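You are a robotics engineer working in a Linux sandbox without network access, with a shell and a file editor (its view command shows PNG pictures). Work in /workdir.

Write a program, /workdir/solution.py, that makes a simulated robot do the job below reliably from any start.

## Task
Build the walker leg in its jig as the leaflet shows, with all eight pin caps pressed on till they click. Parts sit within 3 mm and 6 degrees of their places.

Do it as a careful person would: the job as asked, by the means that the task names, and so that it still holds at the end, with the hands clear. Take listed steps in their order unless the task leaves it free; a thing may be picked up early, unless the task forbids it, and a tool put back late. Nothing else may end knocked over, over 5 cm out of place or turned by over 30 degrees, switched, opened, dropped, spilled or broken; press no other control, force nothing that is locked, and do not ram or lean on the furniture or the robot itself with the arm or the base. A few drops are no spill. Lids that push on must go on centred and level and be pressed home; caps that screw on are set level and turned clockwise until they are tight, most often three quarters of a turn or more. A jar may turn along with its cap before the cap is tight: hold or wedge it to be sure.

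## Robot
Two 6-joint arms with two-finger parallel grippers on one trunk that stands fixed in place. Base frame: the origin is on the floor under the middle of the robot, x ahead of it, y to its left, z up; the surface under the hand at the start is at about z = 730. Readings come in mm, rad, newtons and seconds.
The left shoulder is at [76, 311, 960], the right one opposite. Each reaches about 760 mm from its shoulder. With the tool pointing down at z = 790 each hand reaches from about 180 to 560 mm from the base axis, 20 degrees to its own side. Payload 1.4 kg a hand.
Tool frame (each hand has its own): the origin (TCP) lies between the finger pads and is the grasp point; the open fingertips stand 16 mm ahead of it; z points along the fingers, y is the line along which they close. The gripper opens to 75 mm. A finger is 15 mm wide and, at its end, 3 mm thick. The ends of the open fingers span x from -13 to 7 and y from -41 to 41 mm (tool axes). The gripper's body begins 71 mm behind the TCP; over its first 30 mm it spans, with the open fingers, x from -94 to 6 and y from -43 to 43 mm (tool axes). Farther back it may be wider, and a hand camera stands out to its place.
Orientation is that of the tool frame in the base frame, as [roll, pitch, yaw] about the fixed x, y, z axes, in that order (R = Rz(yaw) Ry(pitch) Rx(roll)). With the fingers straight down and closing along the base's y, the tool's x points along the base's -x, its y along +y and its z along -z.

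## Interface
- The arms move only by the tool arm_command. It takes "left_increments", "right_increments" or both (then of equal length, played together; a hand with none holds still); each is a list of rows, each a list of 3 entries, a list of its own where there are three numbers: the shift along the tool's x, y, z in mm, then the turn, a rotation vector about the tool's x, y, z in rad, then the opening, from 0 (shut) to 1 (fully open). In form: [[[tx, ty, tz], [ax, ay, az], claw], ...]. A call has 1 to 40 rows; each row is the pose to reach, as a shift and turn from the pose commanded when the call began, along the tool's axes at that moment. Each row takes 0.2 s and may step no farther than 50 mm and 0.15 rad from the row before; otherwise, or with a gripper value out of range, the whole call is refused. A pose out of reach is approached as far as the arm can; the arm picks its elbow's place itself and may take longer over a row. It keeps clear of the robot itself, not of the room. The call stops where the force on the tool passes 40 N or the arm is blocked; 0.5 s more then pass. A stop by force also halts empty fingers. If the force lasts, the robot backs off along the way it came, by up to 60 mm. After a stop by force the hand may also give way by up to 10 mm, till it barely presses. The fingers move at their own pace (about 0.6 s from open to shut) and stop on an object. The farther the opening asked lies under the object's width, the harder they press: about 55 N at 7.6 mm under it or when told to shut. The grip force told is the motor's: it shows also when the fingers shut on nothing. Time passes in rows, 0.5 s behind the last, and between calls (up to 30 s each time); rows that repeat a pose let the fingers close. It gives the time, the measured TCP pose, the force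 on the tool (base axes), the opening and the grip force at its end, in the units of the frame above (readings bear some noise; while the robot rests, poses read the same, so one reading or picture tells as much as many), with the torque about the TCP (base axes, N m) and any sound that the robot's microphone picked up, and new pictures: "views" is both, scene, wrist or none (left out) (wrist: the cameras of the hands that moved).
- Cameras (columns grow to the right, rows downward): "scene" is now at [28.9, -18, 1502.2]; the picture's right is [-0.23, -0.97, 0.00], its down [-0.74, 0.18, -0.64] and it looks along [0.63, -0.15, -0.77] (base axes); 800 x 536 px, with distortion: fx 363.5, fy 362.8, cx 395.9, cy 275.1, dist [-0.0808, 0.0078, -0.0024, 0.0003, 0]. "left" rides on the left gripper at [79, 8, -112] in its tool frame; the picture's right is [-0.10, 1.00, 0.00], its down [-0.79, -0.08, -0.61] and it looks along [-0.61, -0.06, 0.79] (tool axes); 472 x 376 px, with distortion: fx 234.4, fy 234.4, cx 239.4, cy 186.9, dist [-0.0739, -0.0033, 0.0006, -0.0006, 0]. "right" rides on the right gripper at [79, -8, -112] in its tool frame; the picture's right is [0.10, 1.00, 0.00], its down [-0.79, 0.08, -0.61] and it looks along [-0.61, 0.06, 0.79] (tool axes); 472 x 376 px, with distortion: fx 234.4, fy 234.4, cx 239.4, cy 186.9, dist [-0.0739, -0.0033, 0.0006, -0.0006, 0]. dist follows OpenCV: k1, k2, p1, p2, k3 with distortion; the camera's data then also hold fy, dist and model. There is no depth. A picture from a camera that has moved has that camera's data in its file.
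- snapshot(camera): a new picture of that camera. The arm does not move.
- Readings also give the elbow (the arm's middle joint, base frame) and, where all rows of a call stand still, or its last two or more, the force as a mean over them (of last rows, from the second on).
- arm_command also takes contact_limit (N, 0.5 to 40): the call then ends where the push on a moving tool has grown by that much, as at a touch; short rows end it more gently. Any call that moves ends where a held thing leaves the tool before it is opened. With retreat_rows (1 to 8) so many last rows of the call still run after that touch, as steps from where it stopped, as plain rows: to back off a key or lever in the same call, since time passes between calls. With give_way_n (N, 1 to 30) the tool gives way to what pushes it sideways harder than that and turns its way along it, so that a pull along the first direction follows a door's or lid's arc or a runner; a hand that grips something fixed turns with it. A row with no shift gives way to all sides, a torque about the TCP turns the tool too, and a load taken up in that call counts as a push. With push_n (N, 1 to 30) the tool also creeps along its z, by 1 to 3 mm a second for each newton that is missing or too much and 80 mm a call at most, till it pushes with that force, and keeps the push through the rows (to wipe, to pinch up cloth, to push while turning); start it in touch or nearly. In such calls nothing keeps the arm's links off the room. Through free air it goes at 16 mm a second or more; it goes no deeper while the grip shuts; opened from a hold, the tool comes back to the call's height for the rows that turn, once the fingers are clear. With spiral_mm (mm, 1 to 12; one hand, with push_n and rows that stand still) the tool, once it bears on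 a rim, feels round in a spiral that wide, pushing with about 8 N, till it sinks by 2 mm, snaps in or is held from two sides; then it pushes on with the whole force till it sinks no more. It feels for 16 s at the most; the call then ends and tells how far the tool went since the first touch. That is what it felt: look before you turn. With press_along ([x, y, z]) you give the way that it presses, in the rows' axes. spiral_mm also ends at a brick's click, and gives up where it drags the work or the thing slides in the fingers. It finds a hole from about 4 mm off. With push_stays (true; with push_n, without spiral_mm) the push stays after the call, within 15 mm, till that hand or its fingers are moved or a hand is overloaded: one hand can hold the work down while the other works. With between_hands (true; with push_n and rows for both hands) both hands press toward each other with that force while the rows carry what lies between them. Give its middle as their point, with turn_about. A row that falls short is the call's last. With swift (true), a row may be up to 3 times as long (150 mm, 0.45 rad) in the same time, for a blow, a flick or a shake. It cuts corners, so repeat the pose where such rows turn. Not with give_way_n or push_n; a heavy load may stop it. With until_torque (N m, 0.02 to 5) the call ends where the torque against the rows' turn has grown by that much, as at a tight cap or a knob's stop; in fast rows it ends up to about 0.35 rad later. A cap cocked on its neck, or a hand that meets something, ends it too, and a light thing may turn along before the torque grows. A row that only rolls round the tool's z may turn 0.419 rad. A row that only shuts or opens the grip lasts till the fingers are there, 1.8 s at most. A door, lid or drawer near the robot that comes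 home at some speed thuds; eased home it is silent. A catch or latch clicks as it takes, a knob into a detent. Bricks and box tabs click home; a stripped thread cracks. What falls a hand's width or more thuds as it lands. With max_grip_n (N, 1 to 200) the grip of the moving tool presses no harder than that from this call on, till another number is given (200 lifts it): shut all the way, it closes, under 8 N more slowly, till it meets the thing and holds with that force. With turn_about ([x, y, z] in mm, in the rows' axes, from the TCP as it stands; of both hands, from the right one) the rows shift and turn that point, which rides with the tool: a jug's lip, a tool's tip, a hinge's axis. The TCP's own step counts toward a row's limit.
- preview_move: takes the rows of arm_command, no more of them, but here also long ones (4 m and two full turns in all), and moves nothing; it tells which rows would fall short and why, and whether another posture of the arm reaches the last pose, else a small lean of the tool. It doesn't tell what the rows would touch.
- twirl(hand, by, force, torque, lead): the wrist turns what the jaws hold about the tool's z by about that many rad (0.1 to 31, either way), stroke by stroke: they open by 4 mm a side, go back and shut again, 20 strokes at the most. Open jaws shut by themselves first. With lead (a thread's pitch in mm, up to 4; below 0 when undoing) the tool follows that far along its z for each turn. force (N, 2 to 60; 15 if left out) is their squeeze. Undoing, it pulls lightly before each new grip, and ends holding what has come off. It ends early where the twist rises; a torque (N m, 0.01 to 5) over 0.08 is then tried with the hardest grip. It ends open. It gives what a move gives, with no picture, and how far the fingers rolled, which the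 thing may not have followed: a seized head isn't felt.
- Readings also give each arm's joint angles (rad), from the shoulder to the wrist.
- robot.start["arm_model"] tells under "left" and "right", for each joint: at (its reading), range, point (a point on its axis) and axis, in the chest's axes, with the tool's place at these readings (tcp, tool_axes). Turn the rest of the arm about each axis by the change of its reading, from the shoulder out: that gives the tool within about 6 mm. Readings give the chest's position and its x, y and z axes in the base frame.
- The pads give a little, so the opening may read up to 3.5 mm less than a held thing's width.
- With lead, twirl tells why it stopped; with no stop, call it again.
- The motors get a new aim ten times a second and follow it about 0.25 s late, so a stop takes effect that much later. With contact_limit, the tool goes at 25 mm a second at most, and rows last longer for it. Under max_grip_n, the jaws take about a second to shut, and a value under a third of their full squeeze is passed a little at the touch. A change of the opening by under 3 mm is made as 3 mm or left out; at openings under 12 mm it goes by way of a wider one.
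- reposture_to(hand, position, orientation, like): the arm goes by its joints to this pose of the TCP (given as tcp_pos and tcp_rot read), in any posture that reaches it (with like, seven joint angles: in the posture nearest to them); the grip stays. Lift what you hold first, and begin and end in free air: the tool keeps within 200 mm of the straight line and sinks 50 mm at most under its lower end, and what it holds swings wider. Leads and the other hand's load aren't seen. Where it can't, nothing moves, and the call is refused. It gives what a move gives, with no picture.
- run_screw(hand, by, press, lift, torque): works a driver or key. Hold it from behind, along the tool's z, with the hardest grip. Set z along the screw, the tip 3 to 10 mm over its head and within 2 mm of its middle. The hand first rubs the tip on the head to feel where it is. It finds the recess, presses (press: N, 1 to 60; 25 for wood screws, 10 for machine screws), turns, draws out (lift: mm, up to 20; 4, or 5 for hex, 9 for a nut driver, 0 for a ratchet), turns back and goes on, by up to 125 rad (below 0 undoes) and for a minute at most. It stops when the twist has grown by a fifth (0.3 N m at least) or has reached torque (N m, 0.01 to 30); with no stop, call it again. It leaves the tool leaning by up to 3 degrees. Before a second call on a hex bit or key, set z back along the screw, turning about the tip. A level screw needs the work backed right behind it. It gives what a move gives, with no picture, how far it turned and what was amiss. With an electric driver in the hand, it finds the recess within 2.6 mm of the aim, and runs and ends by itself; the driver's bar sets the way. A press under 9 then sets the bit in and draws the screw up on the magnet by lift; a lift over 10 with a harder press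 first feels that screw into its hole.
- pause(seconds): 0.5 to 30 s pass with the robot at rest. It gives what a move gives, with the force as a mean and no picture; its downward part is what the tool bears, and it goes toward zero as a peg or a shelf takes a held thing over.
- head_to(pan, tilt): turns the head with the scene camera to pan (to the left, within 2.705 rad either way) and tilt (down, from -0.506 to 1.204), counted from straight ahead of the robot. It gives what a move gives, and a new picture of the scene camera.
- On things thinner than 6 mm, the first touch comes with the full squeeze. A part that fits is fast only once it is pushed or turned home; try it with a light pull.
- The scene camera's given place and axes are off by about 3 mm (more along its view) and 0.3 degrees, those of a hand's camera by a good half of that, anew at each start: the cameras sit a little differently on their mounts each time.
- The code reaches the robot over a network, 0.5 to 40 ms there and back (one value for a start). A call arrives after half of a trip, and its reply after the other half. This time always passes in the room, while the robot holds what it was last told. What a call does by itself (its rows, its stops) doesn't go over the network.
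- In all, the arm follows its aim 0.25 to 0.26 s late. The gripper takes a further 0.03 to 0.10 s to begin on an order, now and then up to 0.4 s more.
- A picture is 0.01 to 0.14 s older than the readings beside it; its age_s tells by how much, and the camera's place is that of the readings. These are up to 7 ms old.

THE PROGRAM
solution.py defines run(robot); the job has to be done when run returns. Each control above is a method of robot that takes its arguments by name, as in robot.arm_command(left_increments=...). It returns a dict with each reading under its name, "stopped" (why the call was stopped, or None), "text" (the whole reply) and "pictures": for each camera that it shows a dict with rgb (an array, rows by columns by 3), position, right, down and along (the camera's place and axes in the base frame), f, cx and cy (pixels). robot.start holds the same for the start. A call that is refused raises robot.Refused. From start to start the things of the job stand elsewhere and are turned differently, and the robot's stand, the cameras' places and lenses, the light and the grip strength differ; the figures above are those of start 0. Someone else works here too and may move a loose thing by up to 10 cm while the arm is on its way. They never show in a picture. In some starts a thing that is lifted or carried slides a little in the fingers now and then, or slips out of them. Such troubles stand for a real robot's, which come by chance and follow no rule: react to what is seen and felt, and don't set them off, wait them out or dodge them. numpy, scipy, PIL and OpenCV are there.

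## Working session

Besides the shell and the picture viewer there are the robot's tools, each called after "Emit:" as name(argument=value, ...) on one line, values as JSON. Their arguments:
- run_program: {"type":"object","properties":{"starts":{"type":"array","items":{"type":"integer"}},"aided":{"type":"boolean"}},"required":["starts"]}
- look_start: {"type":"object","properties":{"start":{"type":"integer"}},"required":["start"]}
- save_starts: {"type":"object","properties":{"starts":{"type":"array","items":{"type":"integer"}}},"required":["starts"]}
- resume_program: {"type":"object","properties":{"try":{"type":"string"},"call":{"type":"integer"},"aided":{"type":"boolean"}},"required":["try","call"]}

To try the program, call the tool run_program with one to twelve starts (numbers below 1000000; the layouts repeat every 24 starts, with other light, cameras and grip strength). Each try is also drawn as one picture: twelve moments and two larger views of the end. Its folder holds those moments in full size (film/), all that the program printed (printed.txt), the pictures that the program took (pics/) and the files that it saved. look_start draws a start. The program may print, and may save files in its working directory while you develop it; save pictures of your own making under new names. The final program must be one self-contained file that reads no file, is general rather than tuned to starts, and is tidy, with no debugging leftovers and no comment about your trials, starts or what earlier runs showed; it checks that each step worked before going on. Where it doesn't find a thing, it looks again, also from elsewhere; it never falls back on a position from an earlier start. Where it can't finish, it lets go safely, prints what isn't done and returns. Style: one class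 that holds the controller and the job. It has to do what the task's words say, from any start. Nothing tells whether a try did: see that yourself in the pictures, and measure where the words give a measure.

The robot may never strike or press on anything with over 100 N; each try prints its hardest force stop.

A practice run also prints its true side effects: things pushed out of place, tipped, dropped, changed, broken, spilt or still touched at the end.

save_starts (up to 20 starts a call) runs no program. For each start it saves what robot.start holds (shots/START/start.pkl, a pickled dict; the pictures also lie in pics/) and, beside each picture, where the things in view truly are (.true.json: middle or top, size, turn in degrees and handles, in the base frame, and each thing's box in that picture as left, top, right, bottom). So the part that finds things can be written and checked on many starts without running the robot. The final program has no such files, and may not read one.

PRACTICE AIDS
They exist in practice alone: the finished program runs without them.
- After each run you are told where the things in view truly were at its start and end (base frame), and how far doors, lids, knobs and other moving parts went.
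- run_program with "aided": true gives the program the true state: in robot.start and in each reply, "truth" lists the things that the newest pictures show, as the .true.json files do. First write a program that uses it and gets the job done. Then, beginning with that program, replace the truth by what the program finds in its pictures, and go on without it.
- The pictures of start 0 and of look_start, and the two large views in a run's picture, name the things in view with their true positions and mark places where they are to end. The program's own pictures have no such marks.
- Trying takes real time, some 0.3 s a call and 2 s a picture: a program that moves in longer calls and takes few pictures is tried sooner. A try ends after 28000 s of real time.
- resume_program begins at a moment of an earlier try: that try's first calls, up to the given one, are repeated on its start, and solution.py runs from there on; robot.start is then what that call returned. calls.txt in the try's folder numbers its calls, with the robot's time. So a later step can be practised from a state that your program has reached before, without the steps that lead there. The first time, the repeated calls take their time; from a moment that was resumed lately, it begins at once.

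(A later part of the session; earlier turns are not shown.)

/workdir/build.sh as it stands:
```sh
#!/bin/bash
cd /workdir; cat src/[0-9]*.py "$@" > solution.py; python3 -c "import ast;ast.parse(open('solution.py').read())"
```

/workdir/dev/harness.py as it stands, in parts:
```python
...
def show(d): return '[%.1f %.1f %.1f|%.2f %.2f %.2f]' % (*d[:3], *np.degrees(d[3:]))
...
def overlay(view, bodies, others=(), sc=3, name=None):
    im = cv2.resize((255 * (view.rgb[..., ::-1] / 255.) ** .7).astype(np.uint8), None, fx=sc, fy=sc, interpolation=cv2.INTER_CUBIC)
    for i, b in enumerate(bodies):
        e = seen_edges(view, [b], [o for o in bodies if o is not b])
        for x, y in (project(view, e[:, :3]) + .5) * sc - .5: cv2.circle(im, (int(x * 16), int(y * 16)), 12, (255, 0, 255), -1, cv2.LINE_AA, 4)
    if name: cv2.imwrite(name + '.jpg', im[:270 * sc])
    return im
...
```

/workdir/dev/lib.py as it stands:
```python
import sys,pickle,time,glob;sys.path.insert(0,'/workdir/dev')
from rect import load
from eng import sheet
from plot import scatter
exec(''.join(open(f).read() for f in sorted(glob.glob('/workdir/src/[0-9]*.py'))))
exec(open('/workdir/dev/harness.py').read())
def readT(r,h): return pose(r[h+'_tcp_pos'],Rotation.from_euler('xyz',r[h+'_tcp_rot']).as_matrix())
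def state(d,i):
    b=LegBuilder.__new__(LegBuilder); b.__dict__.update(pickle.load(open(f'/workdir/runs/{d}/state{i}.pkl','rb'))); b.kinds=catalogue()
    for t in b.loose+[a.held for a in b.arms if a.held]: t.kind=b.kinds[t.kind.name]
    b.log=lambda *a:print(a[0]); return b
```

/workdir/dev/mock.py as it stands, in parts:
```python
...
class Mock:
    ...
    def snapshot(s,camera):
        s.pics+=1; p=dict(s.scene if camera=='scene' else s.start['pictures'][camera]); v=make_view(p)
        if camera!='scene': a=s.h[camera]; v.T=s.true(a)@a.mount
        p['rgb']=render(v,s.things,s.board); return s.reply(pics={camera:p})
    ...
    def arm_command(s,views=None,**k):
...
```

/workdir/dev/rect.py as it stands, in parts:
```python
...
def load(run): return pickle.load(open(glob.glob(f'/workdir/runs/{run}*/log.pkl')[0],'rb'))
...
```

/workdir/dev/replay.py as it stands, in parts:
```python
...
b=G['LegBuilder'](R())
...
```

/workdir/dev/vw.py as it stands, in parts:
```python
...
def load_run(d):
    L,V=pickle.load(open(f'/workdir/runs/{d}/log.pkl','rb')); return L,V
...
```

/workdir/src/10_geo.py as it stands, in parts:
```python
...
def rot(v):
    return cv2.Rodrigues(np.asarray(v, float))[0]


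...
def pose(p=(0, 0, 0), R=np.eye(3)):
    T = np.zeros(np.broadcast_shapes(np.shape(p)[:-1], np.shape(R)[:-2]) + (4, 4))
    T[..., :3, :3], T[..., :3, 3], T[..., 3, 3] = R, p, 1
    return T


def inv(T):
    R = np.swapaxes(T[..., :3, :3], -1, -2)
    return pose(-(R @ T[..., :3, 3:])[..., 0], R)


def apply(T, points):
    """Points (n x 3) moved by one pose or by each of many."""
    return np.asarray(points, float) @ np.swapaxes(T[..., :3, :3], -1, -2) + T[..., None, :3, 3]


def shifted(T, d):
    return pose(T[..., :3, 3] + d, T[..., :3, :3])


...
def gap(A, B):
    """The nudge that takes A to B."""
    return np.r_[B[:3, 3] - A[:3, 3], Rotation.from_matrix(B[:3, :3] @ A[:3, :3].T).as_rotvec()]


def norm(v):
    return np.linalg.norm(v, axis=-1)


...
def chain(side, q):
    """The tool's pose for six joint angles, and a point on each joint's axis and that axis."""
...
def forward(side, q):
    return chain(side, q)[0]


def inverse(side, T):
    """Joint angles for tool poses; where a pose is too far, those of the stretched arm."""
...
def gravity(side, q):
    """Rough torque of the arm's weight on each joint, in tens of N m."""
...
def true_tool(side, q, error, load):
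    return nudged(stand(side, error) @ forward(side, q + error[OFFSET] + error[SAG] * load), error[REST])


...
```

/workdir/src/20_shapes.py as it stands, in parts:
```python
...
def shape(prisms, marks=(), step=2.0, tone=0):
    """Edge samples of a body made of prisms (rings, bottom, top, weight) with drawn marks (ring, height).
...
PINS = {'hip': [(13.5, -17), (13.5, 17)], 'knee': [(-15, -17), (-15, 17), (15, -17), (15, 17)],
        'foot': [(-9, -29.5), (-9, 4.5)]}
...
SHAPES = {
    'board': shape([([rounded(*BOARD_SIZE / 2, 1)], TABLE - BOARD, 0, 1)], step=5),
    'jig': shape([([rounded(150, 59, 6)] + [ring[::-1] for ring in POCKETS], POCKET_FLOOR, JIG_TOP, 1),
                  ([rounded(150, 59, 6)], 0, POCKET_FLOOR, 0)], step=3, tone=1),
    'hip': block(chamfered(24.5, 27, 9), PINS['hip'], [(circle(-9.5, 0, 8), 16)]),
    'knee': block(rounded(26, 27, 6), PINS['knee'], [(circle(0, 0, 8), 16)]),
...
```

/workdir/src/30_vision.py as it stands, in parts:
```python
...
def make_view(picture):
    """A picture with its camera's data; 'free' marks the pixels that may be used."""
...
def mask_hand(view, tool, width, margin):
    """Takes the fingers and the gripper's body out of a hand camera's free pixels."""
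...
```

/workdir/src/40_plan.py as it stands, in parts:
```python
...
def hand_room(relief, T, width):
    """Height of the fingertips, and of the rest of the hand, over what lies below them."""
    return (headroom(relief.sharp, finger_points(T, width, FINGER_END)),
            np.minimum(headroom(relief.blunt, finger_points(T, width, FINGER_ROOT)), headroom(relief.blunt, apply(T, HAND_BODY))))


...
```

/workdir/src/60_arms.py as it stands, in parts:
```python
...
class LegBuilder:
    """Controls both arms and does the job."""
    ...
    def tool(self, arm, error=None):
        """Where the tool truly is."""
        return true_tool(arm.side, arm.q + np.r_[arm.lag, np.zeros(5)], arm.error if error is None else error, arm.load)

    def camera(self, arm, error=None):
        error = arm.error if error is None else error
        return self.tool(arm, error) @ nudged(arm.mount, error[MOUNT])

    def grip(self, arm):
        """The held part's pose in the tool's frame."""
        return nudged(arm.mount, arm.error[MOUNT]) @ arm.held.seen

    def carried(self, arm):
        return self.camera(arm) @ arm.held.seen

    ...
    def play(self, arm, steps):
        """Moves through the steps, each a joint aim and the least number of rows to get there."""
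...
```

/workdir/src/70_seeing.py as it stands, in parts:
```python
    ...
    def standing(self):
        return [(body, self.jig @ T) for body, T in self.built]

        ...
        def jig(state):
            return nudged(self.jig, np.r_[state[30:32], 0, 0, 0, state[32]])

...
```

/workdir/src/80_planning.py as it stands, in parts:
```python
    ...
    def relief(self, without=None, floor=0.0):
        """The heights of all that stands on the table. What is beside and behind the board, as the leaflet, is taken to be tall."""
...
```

View /tmp/m.png

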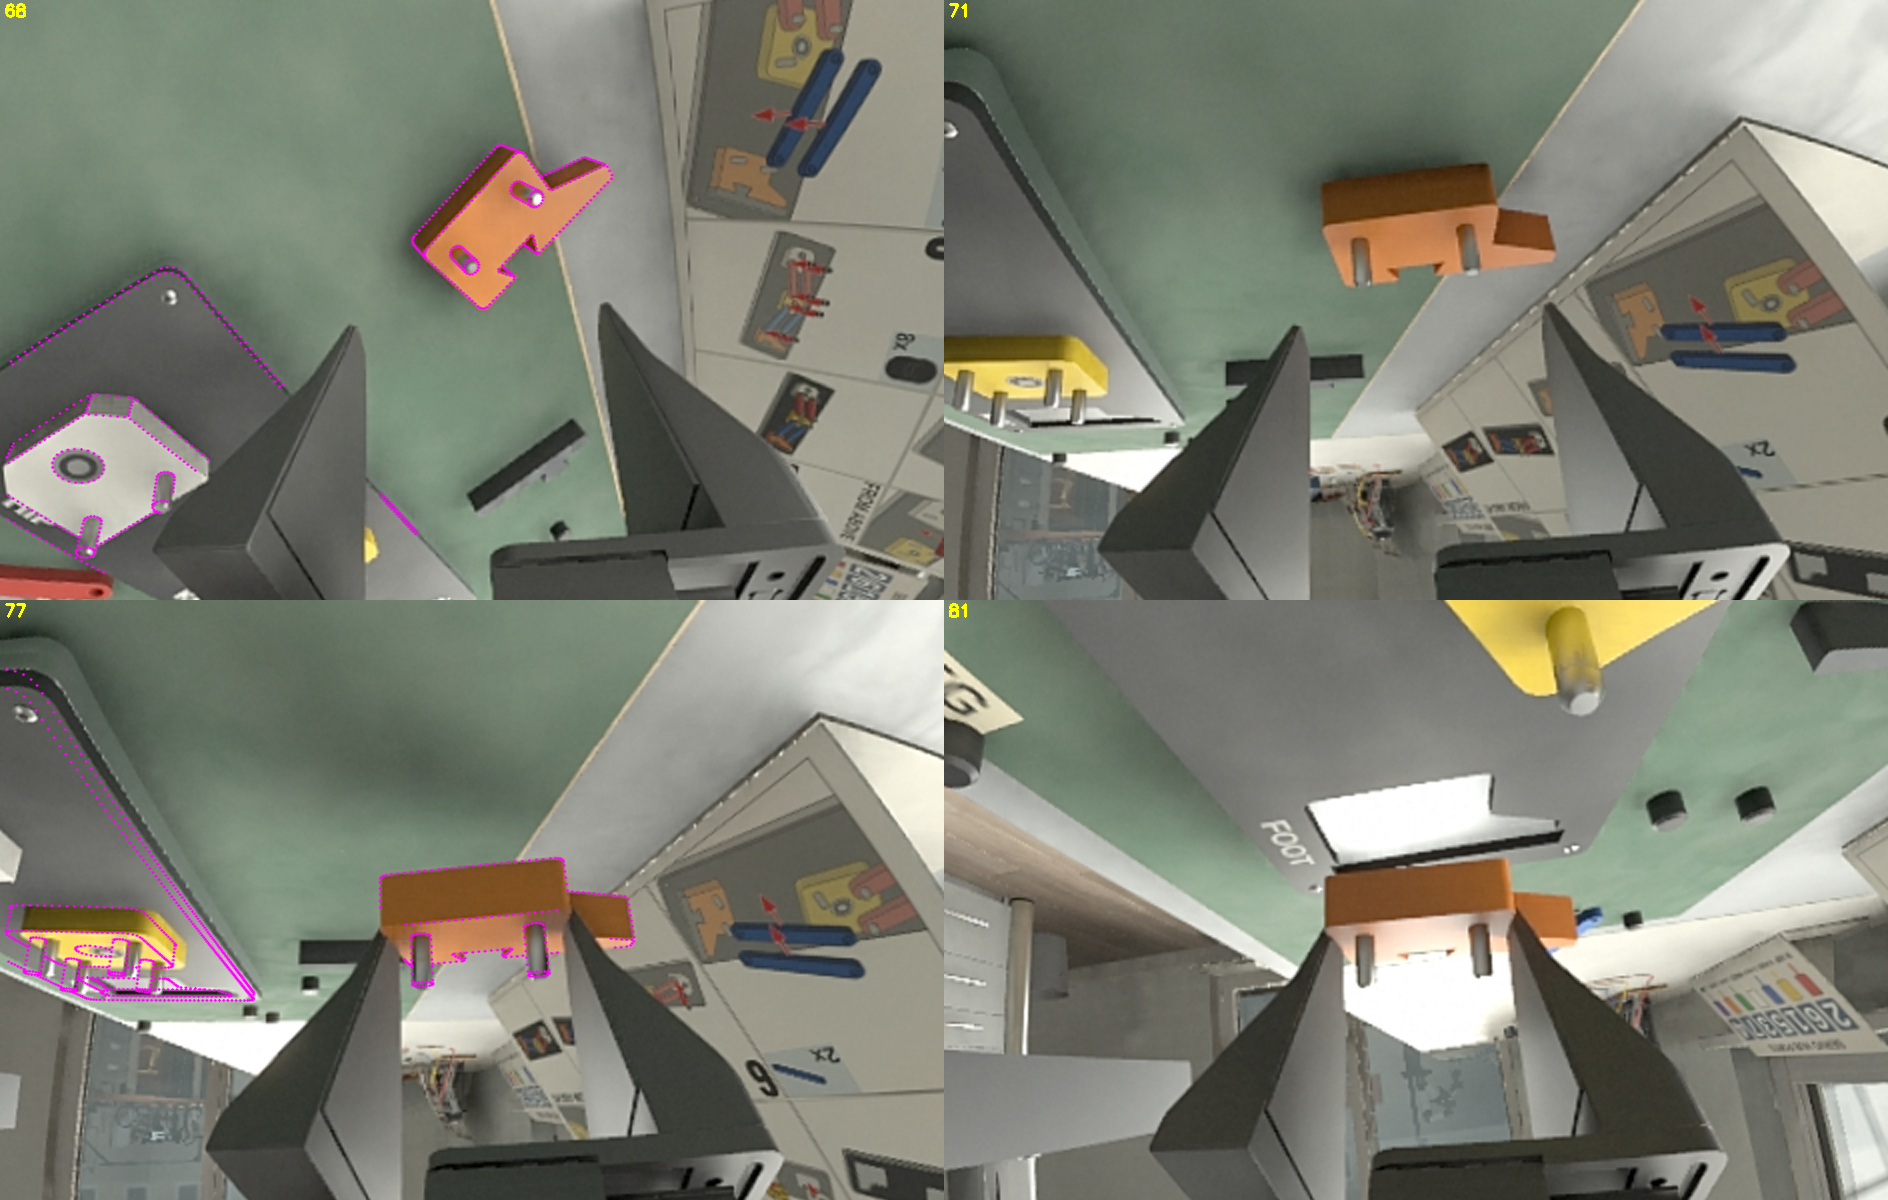

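```bash
cd /workdir && python3 dev/replay.py 020_start36 77 78; cat > /tmp/t.py <<'E'
exec(open('/workdir/dev/vw.py').read().split("if __name__")[0])
L,V=load_run('020_start36'); b=state('020_start36',77); a=b.arms[0]; rel=b.relief()
pins=apply(b.jig@b.seats[1].T,[(*p,32) for p in PINS['knee']]); print(pins.round())
A0=forward(1,a.aim); print('aim-read at 77',show(gap(forward(1,a.q),A0)))
pts=np.vstack([SHAPES['foot'].points]); 
for row in L[78][1]['left_increments']:
    q=inverse(1,A0@pose(row[0],rot(row[1]))); P=true_tool(1,q,a.error,gravity(1,q)); p=apply(P@b.grip(a),pts)
    d=norm(p[:,None,:2]-pins[:,:2]); print(P[:3,3].round(),'foot low %.0f'%p[:,2].min(),'horiz dist to pins',d.min(0).round(), 'hand',np.round(hand_room(rel,P,np.array(a.width))))
c=state('020_start36',78).arms[0]; print('aim-read at 78',show(gap(forward(1,c.q),forward(1,A0 if 0 else inverse(1,A0@pose(row[0],rot(row[1])))))))
print(L[78][2]['text'][:700])
E
python3 /tmp/t.py; cat runs/020_start36/printed.txt; ls runs/020_start36/film
```

```text
[[446.  27. 787.]
 [480.  27. 787.]
 [446.  -3. 787.]
 [480.  -3. 787.]]
aim-read at 77 [0.3 0.8 2.2|-0.13 -0.49 0.01]
[613. 120. 815.] foot low 790 horiz dist to pins [162. 131. 175. 146.] hand [56. 96.]
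[600.  88. 819.] foot low 794 horiz dist to pins [138. 106. 148. 117.] hand [ 59. 100.]
[584.  57. 822.] foot low 798 horiz dist to pins [114.  81. 122.  89.] hand [ 63. 103.]
[565.  28. 822.] foot low 797 horiz dist to pins [91. 57. 96. 63.] hand [62. 84.]
[543.   0. 822.] foot low 796 horiz dist to pins [75. 44. 70. 36.] hand [62. 67.]
[519. -25. 821.] foot low 796 horiz dist to pins [68. 50. 51. 23.] hand [43. 58.]
[493. -48. 824.] foot low 799 horiz dist to pins [74. 68. 46. 38.] hand [46. 73.]
[465. -68. 827.] foot low 801 horiz dist to pins [89. 86. 59. 56.] hand [48. 76.]
[436. -86. 829.] foot low 803 horiz dist to pins [105. 106.  75.  76.] hand [50. 89.]
[436. -86. 829.] foot low 803 horiz dist to pins [105. 106.  75.  76.] hand [50. 89.]
aim-read at 78 [8.2 -8.9 18.9|-1.96 -1.69 0.17]
t: 127.2
left_tcp_pos: [427.4, -75.0, 806.4]
left_tcp_rot: [3.124, 0.583, 1.578]
left_contact_force: [-3.5, 3.5, -2.2]
left_moment: [0.01, -0.03, 0.06]
left_gripper_width: 52.6
left_grasp_force: 56.4
left_joint angles: [0.723, 0.864, 0.0, 1.332, 0.52, 1.161, -0.747]
left_elbow: [226.1, 153.8, 1131.2]
right_tcp_pos: [249.8, -479.9, 982.9]
right_tcp_rot: [-3.134, 0.003, 3.141]
right_contact_force: [-0.4, 0.2, -0.3]
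right_moment: [-0.01, 0.03, -0.02]
right_gripper_width: 75.1
right_grasp_force: 0.0
right_joint angles: [-0.654, 0.08, 0.0, 1.73, 1.325, 1.574, -0.654]
right_elbow: [93.1, -325.0, 1223.1]
left joints allow a turn about the tool's z of: [1.222, -2.793]
chest position: [0.0, -0.0, 960
Not done: shin, shin, cap, cap, cap, cap, cap, cap, cap, cap.
00_0s.png
01_34s.png
02_59s.png
03_98s.png
04_144s.png
05_215s.png
06_269s.png
07_379s.png
08_525s.png
09_687s.png
10_765s.png
11_857s.png
```

```bash
cd /workdir && cat > dev/trail.py <<'E'
exec(open('/workdir/dev/vw.py').read().split("if __name__")[0])
for d in sorted(glob.glob('/workdir/runs/%s*'%sys.argv[1])):
    L,V=load_run(d.split('/')[-1]); A={h:readT(L[0][2],h) for h in('left','right')}; out=[]
    for i,(n,k,r) in enumerate(L):
        if n!='arm_command': continue
        for h in A:
            rows=k.get(h+'_increments')
            if not rows: continue
            A0=A[h]; A[h]=A0@pose(rows[-1][0],rot(rows[-1][1]))
            if r['stopped'] or 'out of reach' in r['text']: A[h]=readT(r,h); continue
            if norm(A[h][:3,3]-A0[:3,3])>70: out.append((i,*gap(A[h],readT(r,h))[:3]))
    o=np.array(out); print(d[-7:],len(o),'z pct',np.percentile(o[:,3],[0,5,50,95,100]).round(),'xy pct',np.percentile(norm(o[:,1:3]),[50,95,100]).round(),'worst',o[np.argsort(-norm(o[:,1:]))[:3],0])
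E
python3 dev/trail.py 020
```

```text
start26 59 z pct [-9. -4.  0.  4.  5.] xy pct [2. 4. 5.] worst [ 75. 462. 183.]
start27 52 z pct [-6. -4. -0.  3.  6.] xy pct [2. 4. 5.] worst [ 54. 128. 116.]
start30 58 z pct [-7. -5. -0.  4.  4.] xy pct [1. 4. 6.] worst [219. 347. 208.]
start31 68 z pct [-6. -4.  0.  3.  3.] xy pct [1. 3. 5.] worst [ 78. 173.  90.]
start32 50 z pct [-5. -3. -0.  3.  4.] xy pct [2. 4. 4.] worst [255.  78. 272.]
start33 58 z pct [-4. -4. -0.  2.  3.] xy pct [2. 3. 4.] worst [ 32. 274. 495.]
start35 67 z pct [-23.  -4.   0.   5.  15.] xy pct [ 2. 11. 15.] worst [665. 607. 611.]
start36 35 z pct [-19.  -5.   0.   4.   5.] xy pct [ 2.  3. 12.] worst [ 78.  55. 122.]
start38 45 z pct [-3. -2. -0.  2.  4.] xy pct [2. 3. 4.] worst [240.  45.  74.]
start43 29 z pct [-5. -3.  0.  4.  4.] xy pct [1. 3. 3.] worst [ 74. 121. 117.]
start44 106 z pct [-9. -7. -1.  6. 11.] xy pct [2. 4. 6.] worst [402. 444. 359.]
start46 169 z pct [-3. -2.  0.  3.  4.] xy pct [2. 3. 5.] worst [547. 597. 468.]
```

```bash
cd /workdir && cp solution.py /tmp/sol_keep.py && cat > dev/x9.py <<'E'


def run(robot):
    L, V = pickle.load(open('/workdir/runs/020_start36/log.pkl', 'rb'))
    R = Rotation.from_euler('xyz', L[76][2]['left_tcp_rot']).as_matrix()
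    rows = [[(np.array(r[0]) + R.T @ Z * (25 if i < 8 else 0)).tolist(), r[1], r[2]] for i, r in enumerate(L[78][1]['left_increments'])]
    r = robot.arm_command(left_increments=rows, views='wrist')
    print(r['left_tcp_pos'], L[78][2]['left_tcp_pos'])
E
./build.sh dev/harness.py dev/x9.py
```

```text
(no output)
```

Emit:
resume_program(try="020_start36", call=77)

```text
start 36: the program ran to its end; ended at 127 s after 1 calls; force stops 0; side effects: lg foot is still touched; picture: runs/021_start36/film.png
truly, at the start (base frame, mm): leg jig middle [442.0, 8.0, 751.0], turned -90.0 degrees; hip block middle [452.0, 240.0, 758.0], turned 140.0 degrees; knee block middle [615.0, 300.0, 758.0], turned 23.0 degrees; foot block middle [619.0, 112.0, 758.0], turned -70.0 degrees; foot sole middle [578.0, -51.0, 750.0], turned 97.0 degrees; thigh link middle [387.0, 338.0, 746.0], turned 131.0 degrees; thigh link middle [336.0, 76.0, 746.0], turned 128.0 degrees; shin link middle [303.0, 319.0, 737.0], turned -86.0 degrees; shin link middle [538.0, -327.0, 746.0], turned 79.0 degrees; pin cap middle [537.0, -139.0, 748.0], turned 26.0 degrees; pin cap middle [488.0, -287.0, 748.0], turned -74.0 degrees; pin cap middle [472.0, -348.0, 736.0], turned -80.0 degrees; pin cap middle [324.0, -43.0, 748.0], turned 178.0 degrees; pin cap middle [344.0, -335.0, 748.0], turned -111.0 degrees; pin cap middle [585.0, -308.0, 748.0], turned -128.0 degrees; pin cap middle [472.0, -251.0, 748.0], turned 53.0 degrees
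truly, at the end (base frame, mm): leg jig middle [442.0, 8.0, 751.0], turned -90.0 degrees; hip block middle [431.0, 110.0, 771.0], turned -90.0 degrees; knee block middle [457.0, 12.0, 771.0], turned -90.0 degrees; foot block middle [414.0, -72.0, 790.0], turned -88.0 degrees; foot sole middle [578.0, -51.0, 750.0], turned 97.0 degrees; thigh link middle [387.0, 338.0, 746.0], turned 131.0 degrees; thigh link middle [336.0, 76.0, 746.0], turned 128.0 degrees; shin link middle [303.0, 319.0, 737.0], turned -86.0 degrees; shin link middle [538.0, -327.0, 746.0], turned 79.0 degrees; pin cap middle [537.0, -139.0, 748.0], turned 26.0 degrees; pin cap middle [488.0, -287.0, 748.0], turned -74.0 degrees; pin cap middle [472.0, -348.0, 736.0], turned -80.0 degrees; pin cap middle [324.0, -43.0, 748.0], turned 178.0 degrees; pin cap middle [344.0, -335.0, 748.0], turned -111.0 degrees; pin cap middle [585.0, -308.0, 748.0], turned -128.0 degrees; pin cap middle [472.0, -251.0, 748.0], turned 53.0 degrees
[433.9, -80.9, 827.2] [427.4, -75.0, 806.4]
```

```bash
cd /workdir && ls runs/021_start36/pics runs/021_start36/film | tail -20; python3 - <<'E'
import cv2,glob
f=sorted(glob.glob('/workdir/runs/021_start36/pics/*left.png'))[-1]; a=cv2.imread(f)
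b=cv2.imread('/workdir/runs/021_start36/film.png'); print(b.shape)
h=b.shape[0]; b=b[int(h*.55):]; b=cv2.resize(b,None,fx=376/b.shape[0]*1.3,fy=376/b.shape[0]*1.3); a=cv2.resize(a,None,fx=b.shape[0]/376,fy=b.shape[0]/376)
cv2.imwrite('/tmp/m.png',cv2.hconcat([a[:b.shape[0]],b[:a.shape[0]]]))
E
```

```text
runs/021_start36/film:
00_0s.png
01_14s.png
02_28s.png
03_34s.png
04_48s.png
05_59s.png
06_74s.png
07_86s.png
08_98s.png
09_107s.png
10_120s.png
11_127s.png

runs/021_start36/pics:
096_left.json
096_left.png
097_left.json
097_left.png
(1000, 1280, 3)
```

View /tmp/m.png

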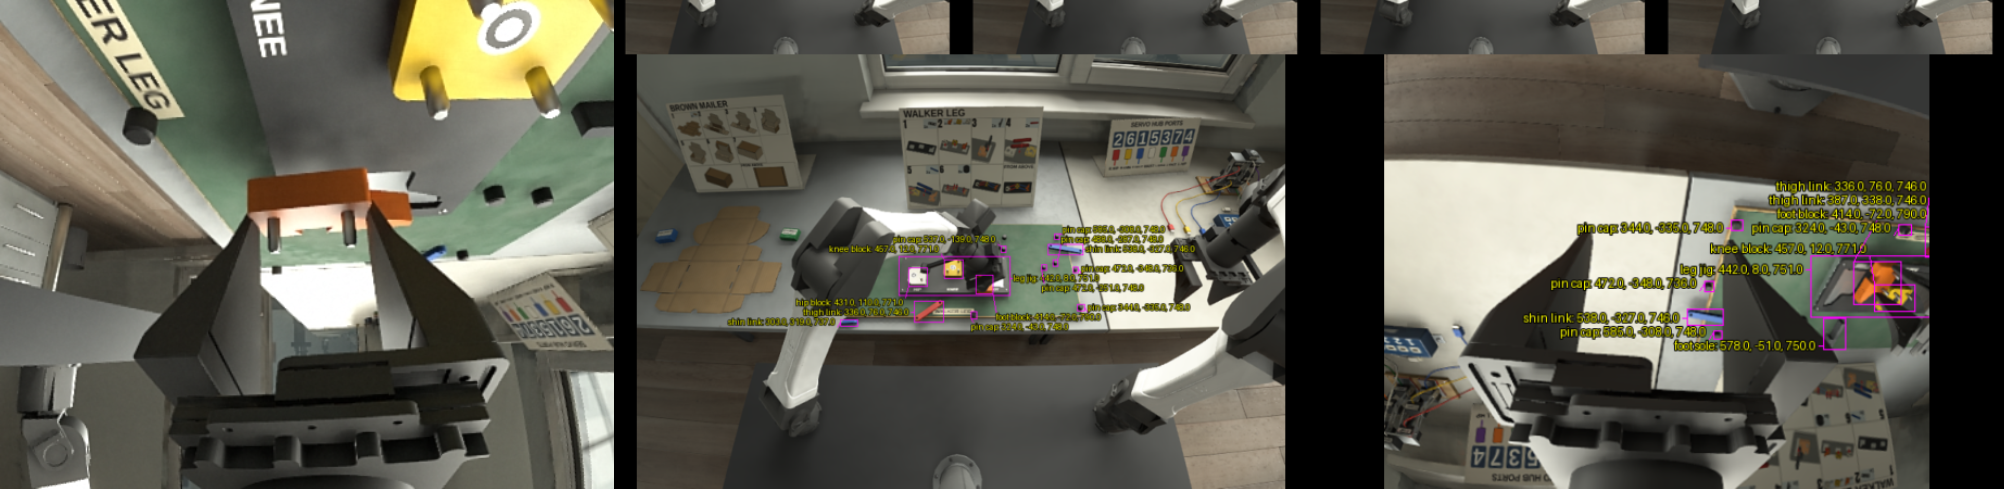

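```bash
cd /workdir && cat > /tmp/t.py <<'E'
exec(open('/workdir/dev/vw.py').read().split("if __name__")[0])
import json
b=state('020_start36',77); a=b.arms[0]
ims=[]
for n in ('096','097'):
    j=json.load(open(f'/workdir/runs/021_start36/pics/{n}_left.json')); 
    v=make_view(dict(j,rgb=cv2.imread(f'/workdir/runs/021_start36/pics/{n}_left.png')[...,::-1])); print(v.T[:3,3], j.get('age_s'))
    a.q=inverse(1,v.T@inv(a.mount)); a.load=gravity(1,a.q); v.T=b.camera(a); mask_hand(v,b.tool(a),a.width,2)
    print('est foot middle',apply(b.carried(a),[(0,0,16)]).round(), 'jig',b.jig[:3,3].round())
    ims.append(overlay(v,b.standing()+[(SHAPES['foot'],b.carried(a))],sc=2)[:560])
cv2.imwrite('/tmp/m.png',np.hstack(ims))
E
python3 /tmp/t.py; tail -5 runs/021_start36/calls.txt
```

```text
[576.2 243.6 846.9] 0.022
est foot middle [[629. 112. 796.]] jig [448.   8. 742.]
[437.2  48.8 873.6] 0.037
est foot middle [[447. -95. 824.]] jig [448.   8. 742.]
74 121.2 s arm_command
75 123.1 s arm_command
76 124.6 s arm_command
77 124.6 s snapshot
78 127.2 s arm_command
```

View /tmp/m.png

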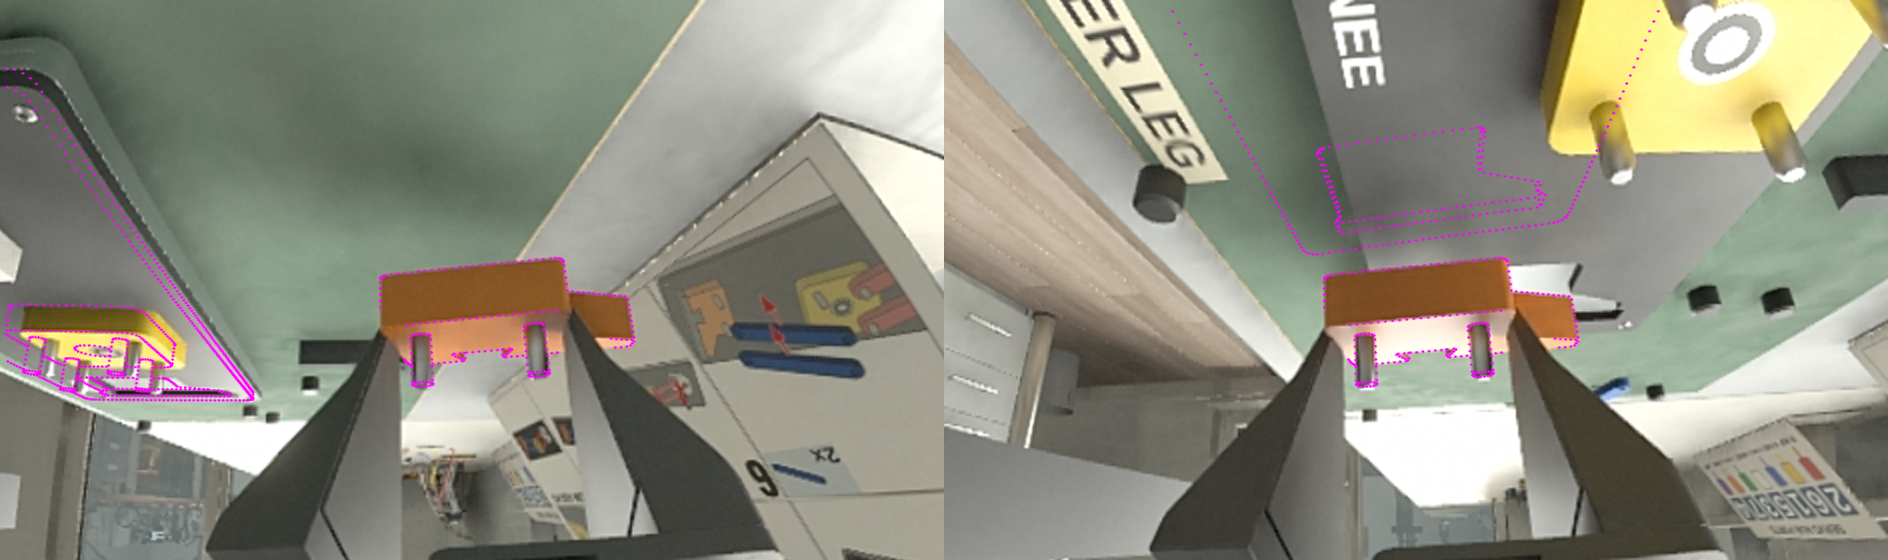

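```bash
cd /workdir && cat > dev/x9.py <<'E'


def run(robot):
    L, V = pickle.load(open('/workdir/runs/020_start36/log.pkl', 'rb'))
    R = Rotation.from_euler('xyz', L[76][2]['left_tcp_rot']).as_matrix()
    rows = [[(np.array(r[0]) + R.T @ Z * (25 if i < 8 else 0)).tolist(), r[1], r[2]] for i, r in enumerate(L[78][1]['left_increments'])]
    def tell(r):
        print(r.get('t'), r.get('left_tcp_pos'), r.get('left_joint angles'), r.get('left_contact_force'), [t['centre'] for t in r.get('truth', []) if t['name'] == 'foot block'])
    tell(robot.arm_command(left_increments=rows, views='wrist'))
    for i in range(3): tell(robot.snapshot(camera='left'))
    for i in range(4):
        tell(robot.arm_command(left_increments=[[[0, 0, 0], [0, 0, 0], 0]], views='wrist'))
E
./build.sh dev/harness.py dev/x9.py
```

```text
(no output)
```

Emit:
resume_program(try="020_start36", call=77, aided=true)

```text
start 36: the program ran to its end; ended at 130 s after 8 calls; force stops 0; side effects: lg foot is still touched; picture: runs/022_start36/film.png
truly, at the start (base frame, mm): leg jig middle [442.0, 8.0, 751.0], turned -90.0 degrees; hip block middle [452.0, 240.0, 758.0], turned 140.0 degrees; knee block middle [615.0, 300.0, 758.0], turned 23.0 degrees; foot block middle [619.0, 112.0, 758.0], turned -70.0 degrees; foot sole middle [578.0, -51.0, 750.0], turned 97.0 degrees; thigh link middle [387.0, 338.0, 746.0], turned 131.0 degrees; thigh link middle [336.0, 76.0, 746.0], turned 128.0 degrees; shin link middle [303.0, 319.0, 737.0], turned -86.0 degrees; shin link middle [538.0, -327.0, 746.0], turned 79.0 degrees; pin cap middle [537.0, -139.0, 748.0], turned 26.0 degrees; pin cap middle [488.0, -287.0, 748.0], turned -74.0 degrees; pin cap middle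 [472.0, -348.0, 736.0], turned -80.0 degrees; pin cap middle [324.0, -43.0, 748.0], turned 178.0 degrees; pin cap middle [344.0, -335.0, 748.0], turned -111.0 degrees; pin cap middle [585.0, -308.0, 748.0], turned -128.0 degrees; pin cap middle [472.0, -251.0, 748.0], turned 53.0 degrees
truly, at the end (base frame, mm): leg jig middle [442.0, 8.0, 751.0], turned -90.0 degrees; hip block middle [431.0, 110.0, 771.0], turned -90.0 degrees; knee block middle [457.0, 12.0, 771.0], turned -90.0 degrees; foot block middle [441.0, -97.0, 823.0], turned -88.0 degrees; foot sole middle [578.0, -51.0, 750.0], turned 97.0 degrees; thigh link middle [387.0, 338.0, 746.0], turned 131.0 degrees; thigh link middle [336.0, 76.0, 746.0], turned 128.0 degrees; shin link middle [303.0, 319.0, 737.0], turned -86.0 degrees; shin link middle [538.0, -327.0, 746.0], turned 79.0 degrees; pin cap middle [537.0, -139.0, 748.0], turned 26.0 degrees; pin cap middle [488.0, -287.0, 748.0], turned -74.0 degrees; pin cap middle [472.0, -348.0, 736.0], turned -80.0 degrees; pin cap middle [324.0, -43.0, 748.0], turned 178.0 degrees; pin cap middle [344.0, -335.0, 748.0], turned -111.0 degrees; pin cap middle [585.0, -308.0, 748.0], turned -128.0 degrees; pin cap middle [472.0, -251.0, 748.0], turned 53.0 degrees
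127.1 [432.0, -80.4, 824.3] [0.721, 0.827, 0.0, 1.34, 0.501, 1.152, -0.749] [-3.6, 2.9, -1.7] [[409.0, -68.0, 783.0]]
None None None None [[409.0, -68.0, 783.0]]
None None None None [[409.0, -68.0, 784.0]]
None None None None [[409.0, -68.0, 784.0]]
127.9 [431.6, -80.0, 824.2] [0.721, 0.827, 0.0, 1.339, 0.506, 1.152, -0.749] [-6.8, 4.5, -0.8] [[428.0, -86.0, 807.0]]
128.6 [433.4, -81.7, 826.6] [0.721, 0.827, 0.0, 1.33, 0.506, 1.152, -0.749] [-5.3, 4.1, -0.1] [[440.0, -96.0, 823.0]]
129.3 [433.4, -81.8, 826.6] [0.721, 0.827, 0.0, 1.33, 0.506, 1.152, -0.749] [-5.7, 3.2, 0.0] [[441.0, -97.0, 823.0]]
130.0 [433.5, -81.8, 826.7] [0.721, 0.827, 0.0, 1.33, 0.506, 1.152, -0.749] [-5.5, 3.8, -0.9] [[441.0, -97.0, 823.0]]
```

```bash
cd /workdir && cat > dev/x9.py <<'E'


def run(robot):
    st = pickle.load(open('/workdir/runs/020_start36/state77.pkl', 'rb'))
    b = LegBuilder.__new__(LegBuilder); b.__dict__.update(st); b.robot = robot; a = b.arms[0]
    L, V = pickle.load(open('/workdir/runs/020_start36/log.pkl', 'rb'))
    A0 = forward(1, a.aim); path = [a.aim] + [inverse(1, shifted(A0 @ pose(r[0], rot(r[1])), 40 * Z)) for r in L[78][1]['left_increments']]
    path[0] = inverse(1, shifted(A0, 40 * Z))
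    def tell(tag, n=1):
        out = []
        for i in range(n):
            if i: b.play(a, [(a.aim, 1)])
            t = [t['centre'] for t in robot.snapshot(camera='left')['truth'] if t['name'] == 'foot block']
            out.append((np.array(t[0]) - apply(b.carried(a), [(0, 0, 16)])[0]).round().astype(int).tolist() if t else None)
        print(tag, out, 'trail', gap(forward(1, a.aim), forward(1, a.q))[:3].round())
    b.play(a, [(path[0], 4)]); tell('up', 2)
    b.play(a, [(q, 1) for q in path[1:]]); tell('fwd', 4)
    b.play(a, [(q, 1) for q in path[::-1][1:]]); tell('back', 3)
    b.play(a, [(q, 1) for q in path[1:]]); tell('fwd again', 3)
    b.play(a, [(q, 2) for q in path[::-1][1:]]); tell('back slow', 2)
    b.play(a, [(q, 2) for q in path[1:]]); tell('fwd slow', 3)
    b.play(a, [(q, 1) for q in path[::-1][1:]]); tell('back', 2)
    for k in (3, 6, 9):
        b.play(a, [(q, 1) for q in path[k - 2:k + 1]]); tell('fwd to %d' % k, 2)
E
./build.sh dev/harness.py dev/x9.py
```

```text
(no output)
```

Emit:
resume_program(try="020_start36", call=77, aided=true)

```text
start 36: the program ran to its end; ended at 162 s after 50 calls; force stops 0; side effects: lg foot is still touched; picture: runs/023_start36/film.png
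truly, at the start (base frame, mm): leg jig middle [442.0, 8.0, 751.0], turned -90.0 degrees; hip block middle [452.0, 240.0, 758.0], turned 140.0 degrees; knee block middle [615.0, 300.0, 758.0], turned 23.0 degrees; foot block middle [619.0, 112.0, 758.0], turned -70.0 degrees; foot sole middle [578.0, -51.0, 750.0], turned 97.0 degrees; thigh link middle [387.0, 338.0, 746.0], turned 131.0 degrees; thigh link middle [336.0, 76.0, 746.0], turned 128.0 degrees; shin link middle [303.0, 319.0, 737.0], turned -86.0 degrees; shin link middle [538.0, -327.0, 746.0], turned 79.0 degrees; pin cap middle [537.0, -139.0, 748.0], turned 26.0 degrees; pin cap middle [488.0, -287.0, 748.0], turned -74.0 degrees; pin cap middle [472.0, -348.0, 736.0], turned -80.0 degrees; pin cap middle [324.0, -43.0, 748.0], turned 178.0 degrees; pin cap middle [344.0, -335.0, 748.0], turned -111.0 degrees; pin cap middle [585.0, -308.0, 748.0], turned -128.0 degrees; pin cap middle [472.0, -251.0, 748.0], turned 53.0 degrees
truly, at the end (base frame, mm): leg jig middle [442.0, 8.0, 751.0], turned -90.0 degrees; hip block middle [431.0, 110.0, 771.0], turned -90.0 degrees; knee block middle [457.0, 12.0, 771.0], turned -90.0 degrees; foot block middle [441.0, -98.0, 856.0], turned -88.0 degrees; foot sole middle [578.0, -51.0, 750.0], turned 97.0 degrees; thigh link middle [387.0, 338.0, 746.0], turned 131.0 degrees; thigh link middle [336.0, 76.0, 746.0], turned 128.0 degrees; shin link middle [303.0, 319.0, 737.0], turned -86.0 degrees; shin link middle [538.0, -327.0, 746.0], turned 79.0 degrees; pin cap middle [537.0, -139.0, 748.0], turned 26.0 degrees; pin cap middle [488.0, -287.0, 748.0], turned -74.0 degrees; pin cap middle [472.0, -348.0, 736.0], turned -80.0 degrees; pin cap middle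 [324.0, -43.0, 748.0], turned 178.0 degrees; pin cap middle [344.0, -335.0, 748.0], turned -111.0 degrees; pin cap middle [585.0, -308.0, 748.0], turned -128.0 degrees; pin cap middle [472.0, -251.0, 748.0], turned 53.0 degrees
up [[-3, -2, 13], [-18, 1, -2]] trail [-4.  1. -6.]
fwd [[-47, 35, -53], [-29, 19, -31], [-12, 3, -7], [-8, -2, 0]] trail [-7.  2. -6.]
back [[30, -8, 57], [22, -7, 46], [5, -3, 23]] trail [ -5.   1. -14.]
fwd again [[-47, 33, -52], [-29, 18, -30], [-12, 2, -7]] trail [ -5.   4. -12.]
back slow [[7, -3, 27], [-4, -1, 13]] trail [ -4.   0. -13.]
fwd slow [[-19, 9, -17], [-7, -1, -1], [-7, -1, -1]] trail [ -5.   6. -12.]
back [[28, -8, 56], [22, -6, 46]] trail [ -6.   2. -18.]
fwd to 3 [[-19, 3, -5], [-16, 2, -5]] trail [-0.  1.  6.]
fwd to 6 [[-34, 13, -36], [-16, 2, -12]] trail [-4.  2. -3.]
fwd to 9 [[-6, -1, 0], [-7, -1, -1]] trail [-2.  1. -4.]
```

```bash
cd /workdir && cat > /tmp/t.py <<'E'
exec(open('/workdir/dev/vw.py').read().split("if __name__")[0])
L,V=load_run('020_start36')
for i in range(63,86):
    n,k,r=L[i]
    if n!='arm_command': continue
    q=np.delete(r['left_joint angles'],2); qi=inverse(1,readT(r,'left'))
    print(i,r['t'],qi.round(3),((q-qi)*1000).round(),'elbow',r['left_elbow'],(chain(1,qi)[1][2]).round(1),'F',r['left_contact_force'],'load',gravity(1,qi).round(2)[1:4])
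E
python3 /tmp/t.py; python3 - <<'E'
import re,glob
import numpy as np
for tag in ('hover 13','hover 5'):
  rows=[]
  for f in sorted(glob.glob('/workdir/runs/0[12][90]_*/dbg.txt')):
    for l in open(f):
        if tag in l:
            v=np.array(re.findall(r'-?[\d.]+',l.split('[')[-1]),float); v[2]-=13 if '13' in tag else 5; rows.append((np.linalg.norm(v[:3]),f.split('/')[-2],l.split()[0],v[:3].round(1)))
  rows.sort(key=lambda r:-r[0]); print(tag,len(rows),np.percentile([r[0] for r in rows],[50,90,99]).round(1)); [print('  ',*r[1:]) for r in rows[:8]]
E
```

```text
63 108.3 [ 0.57  0.96  1.2   0.83  1.26 -1.  ] [-1.  1.  1. -0.  0.  0.] elbow [259.0, 171.9, 1110.9] [ 258.9  171.8 1110.9] F [5.6, -2.8, 0.1] load [1.14 0.48 0.02]
64 109.8 [ 0.57  0.96  1.2   0.83  1.26 -1.01] [ 0. -2.  0.  0.  0. -1.] elbow [259.0, 171.9, 1110.9] [ 259.4  172.  1110.4] F [-1.1, 0.2, -0.9] load [1.14 0.48 0.02]
65 111.3 [ 0.57  0.91  1.12  0.98  1.26 -1.01] [-0.  1. -1.  1. -1. -0.] elbow [251.9, 177.0, 1121.9] [ 252.   177.1 1122.6] F [-7.4, 3.7, -1.5] load [1.13 0.49 0.02]
67 113.2 [ 0.45  0.92  1.2   0.68  1.65 -1.42] [-1. -0.  1. -3.  1.  0.] elbow [266.9, 199.9, 1119.0] [ 267.5  199.5 1119.2] F [-0.2, -0.2, 0.5] load [1.16 0.51 0.05]
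69 117.3 [ 0.26  1.12  0.82  0.79  1.16 -0.87] [ 0. -1.  4. -2.  1. -0.] elbow [308.9, 235.1, 1076.0] [ 308.9  235.2 1076. ] F [3.5, 0.5, 0.9] load [1.27 0.54 0.06]
70 118.6 [ 0.25  1.15  0.82  0.78  1.12 -0.88] [ 0.  0. -0. -1.  0.  0.] elbow [313.0, 235.9, 1066.9] [ 313.4  235.9 1067. ] F [-1.9, 0.4, 0.4] load [1.28 0.53 0.06]
72 120.0 [ 0.23  1.25  0.71  0.83  1.08 -0.9 ] [-1.  2. -4.  3.  1.  1.] elbow [323.1, 237.1, 1043.1] [ 323.1  237.1 1043.4] F [-5.3, 0.9, -0.3] load [1.3  0.53 0.05]
74 121.2 [ 0.23  1.29  0.68  0.83  1.05 -0.92] [ 0.  2. -0. -0. -0.  0.] elbow [327.1, 238.0, 1033.0] [ 326.7  238.5 1033. ] F [-8.0, 1.3, 1.5] load [1.31 0.53 0.05]
75 123.1 [ 0.23  1.3   0.67  0.84  1.05 -0.92] [ 0. -1.  1. -0. -0.  0.] elbow [327.0, 238.1, 1031.1] [ 327.2  238.3 1031.2] F [0.0, -0.6, 0.9] load [1.31 0.53 0.05]
76 124.6 [ 0.23  1.28  0.54  0.99  1.05 -0.92] [ 1. -0.  0.  0. -1. -1.] elbow [326.0, 238.2, 1035.0] [ 326.1  238.3 1034.8] F [-8.1, 1.5, 0.2] load [1.31 0.53 0.05]
78 127.2 [ 0.72  0.86  1.33  0.52  1.16 -0.75] [ 2.  1. -2.  2.  1. -0.] elbow [226.1, 153.8, 1131.2] [ 225.6  154.4 1131.7] F [-3.5, 3.5, -2.2] load [1.13 0.51 0.06]
79 128.5 [ 0.72  0.86  1.35  0.46  1.14 -0.75] [ 0.  0.  1. -0.  1.  1.] elbow [225.9, 154.9, 1132.0] [ 226.2  154.7 1131.5] F [-2.6, 2.1, 0.0] load [1.13 0.51 0.07]
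80 129.6 [ 0.71  0.89  1.34  0.41  1.1  -0.77] [-1.  1. -0.  1.  0. -1.] elbow [230.1, 153.0, 1126.2] [ 230.5  152.6 1125.9] F [-0.3, 0.2, 1.0] load [1.15 0.51 0.07]
82 131.0 [ 0.7   0.91  1.37  0.37  1.1  -0.78] [-1. -1.  0. -1. -2.  1.] elbow [234.0, 152.9, 1122.9] [ 234.   153.2 1123. ] F [0.8, -1.5, 0.4] load [1.14 0.5  0.07]
84 136.2 [ 0.7   0.99  1.23  0.52  1.08 -0.8 ] [-0. -1.  1. -1. -1.  1.] elbow [244.1, 145.1, 1105.1] [ 243.9  145.  1105.1] F [-3.8, 2.5, 2.1] load [1.18 0.5  0.06]
hover 13 339 [ 2.7  7.9 15.9]
   019_start0 470 [ -7.  -10.2 -13.3]
   019_start0 558 [ 8.4  0.2 15. ]
   019_start0 549 [ 1.3  6.1 15.5]
   019_start0 508 [ 5.6  2.5 14.8]
   019_start0 391 [ -5.5  -8.  -12.5]
   019_start0 352 [ -6.7  -8.5 -11.5]
   019_start0 460 [ -3.2  -8.7 -12.7]
   019_start0 567 [ 3.3  6.6 13.5]
hover 5 339 [1.6 3.2 9.3]
   019_start0 363 [-5.2 -7.9 -6.7]
   019_start0 354 [-7.6 -0.1 -8.7]
   019_start0 343 [-4.5 -2.  -8.8]
   019_start0 453 [-4.2 -7.1 -4.6]
   019_start0 462 [-2.  -7.6 -4.5]
   019_start10 396 [-3.9  7.2  2.6]
   019_start13 567 [0.6 3.5 6.5]
   020_start26 121 [-2.6 -1.2 -6.8]
```

```bash
cd /workdir && cat > dev/x9.py <<'E'


def run(robot):
    st = pickle.load(open('/workdir/runs/020_start36/state77.pkl', 'rb'))
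    b = LegBuilder.__new__(LegBuilder); b.__dict__.update(st); b.robot = robot; a = b.arms[0]; rec = []
    def tell(n):
        out = []
        for i in range(n):
            if i: b.play(a, [(a.aim, 1)])
            t = [t for t in robot.snapshot(camera='left')['truth'] if t['name'] == 'foot block']
            out.append((np.array(t[0]['centre']) - apply(b.carried(a), [(0, 0, 16)])[0]).round().astype(int).tolist())
            rec.append((a.q, a.aim, t[0], b.carried(a)))
        with open('dbg.txt', 'a') as f: print(a.q.round(2), b.tool(a)[:3, 3].round(), out, file=f)
    b.play(a, [(inverse(1, shifted(forward(1, a.aim), 70 * Z)), 4)]); tell(3)
    def P(h, q3, dip, q5, q6):
        qs = [np.array([h, q2, q3, dip - q2 - q3 + np.pi / 2, q5, q6]) for q2 in np.linspace(-0.5, 1.4, 200)]
        return min(qs, key=lambda q: abs(forward(1, q)[2, 3] - 880))
    for spec in [(.3, 1.5, 1.57, 1.57, 0), (.3, 2.1, 1.57, 1.57, 0), (.3, 1.2, 1.57, 1.57, 0), (.3, .8, 1.57, 1.57, 0), (.3, 1.5, 1.57, 1.57, 0), (.3, .55, 1.4, 1.57, 0), (.3, 1.5, 1.4, 1.57, 0),
                 (.3, 1.5, 1.0, 1.57, 0), (.3, 1.0, 1.0, 1.57, 0), (.3, 1.5, 1.4, 1.57, 0), (.3, 1.5, 1.2, 1.05, -.9), (.7, 1.35, 1.15, 1.15, -.75), (.25, 1.35, 1.15, 1.15, -.75), (.25, .8, 1.2, 1.05, -.9), (.25, 1.35, 1.15, 1.15, -.75),
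                 (.25, .55, 1.2, 1.05, -.9), (.25, 1.35, 1.15, 1.15, -.75), (.25, 1.35, 1.15, 1.15, .9)]:
        b.play(a, [(P(*spec), 1)]); tell(4)
    pickle.dump(rec, open('rec.pkl', 'wb'))
E
./build.sh dev/harness.py dev/x9.py
```

```text
(no output)
```

Emit:
resume_program(try="020_start36", call=77, aided=true)

```text
start 36: the program ran to its end; ended at 198 s after 150 calls; force stops 0; side effects: lg foot is still touched; picture: runs/024_start36/film.png
truly, at the start (base frame, mm): leg jig middle [442.0, 8.0, 751.0], turned -90.0 degrees; hip block middle [452.0, 240.0, 758.0], turned 140.0 degrees; knee block middle [615.0, 300.0, 758.0], turned 23.0 degrees; foot block middle [619.0, 112.0, 758.0], turned -70.0 degrees; foot sole middle [578.0, -51.0, 750.0], turned 97.0 degrees; thigh link middle [387.0, 338.0, 746.0], turned 131.0 degrees; thigh link middle [336.0, 76.0, 746.0], turned 128.0 degrees; shin link middle [303.0, 319.0, 737.0], turned -86.0 degrees; shin link middle [538.0, -327.0, 746.0], turned 79.0 degrees; pin cap middle [537.0, -139.0, 748.0], turned 26.0 degrees; pin cap middle [488.0, -287.0, 748.0], turned -74.0 degrees; pin cap middle [472.0, -348.0, 736.0], turned -80.0 degrees; pin cap middle [324.0, -43.0, 748.0], turned 178.0 degrees; pin cap middle [344.0, -335.0, 748.0], turned -111.0 degrees; pin cap middle [585.0, -308.0, 748.0], turned -128.0 degrees; pin cap middle [472.0, -251.0, 748.0], turned 53.0 degrees
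truly, at the end (base frame, mm): leg jig middle [442.0, 8.0, 751.0], turned -90.0 degrees; hip block middle [431.0, 110.0, 771.0], turned -90.0 degrees; knee block middle [457.0, 12.0, 771.0], turned -90.0 degrees; foot block middle [521.0, 82.0, 871.0], turned 8.0 degrees; foot sole middle [578.0, -51.0, 750.0], turned 97.0 degrees; thigh link middle [387.0, 338.0, 746.0], turned 131.0 degrees; thigh link middle [336.0, 76.0, 746.0], turned 128.0 degrees; shin link middle [303.0, 319.0, 737.0], turned -86.0 degrees; shin link middle [538.0, -327.0, 746.0], turned 79.0 degrees; pin cap middle [537.0, -139.0, 748.0], turned 26.0 degrees; pin cap middle [488.0, -287.0, 748.0], turned -74.0 degrees; pin cap middle [472.0, -348.0, 736.0], turned -80.0 degrees; pin cap middle [324.0, -43.0, 748.0], turned 178.0 degrees; pin cap middle [344.0, -335.0, 748.0], turned -111.0 degrees; pin cap middle [585.0, -308.0, 748.0], turned -128.0 degrees; pin cap middle [472.0, -251.0, 748.0], turned 53.0 degrees
```

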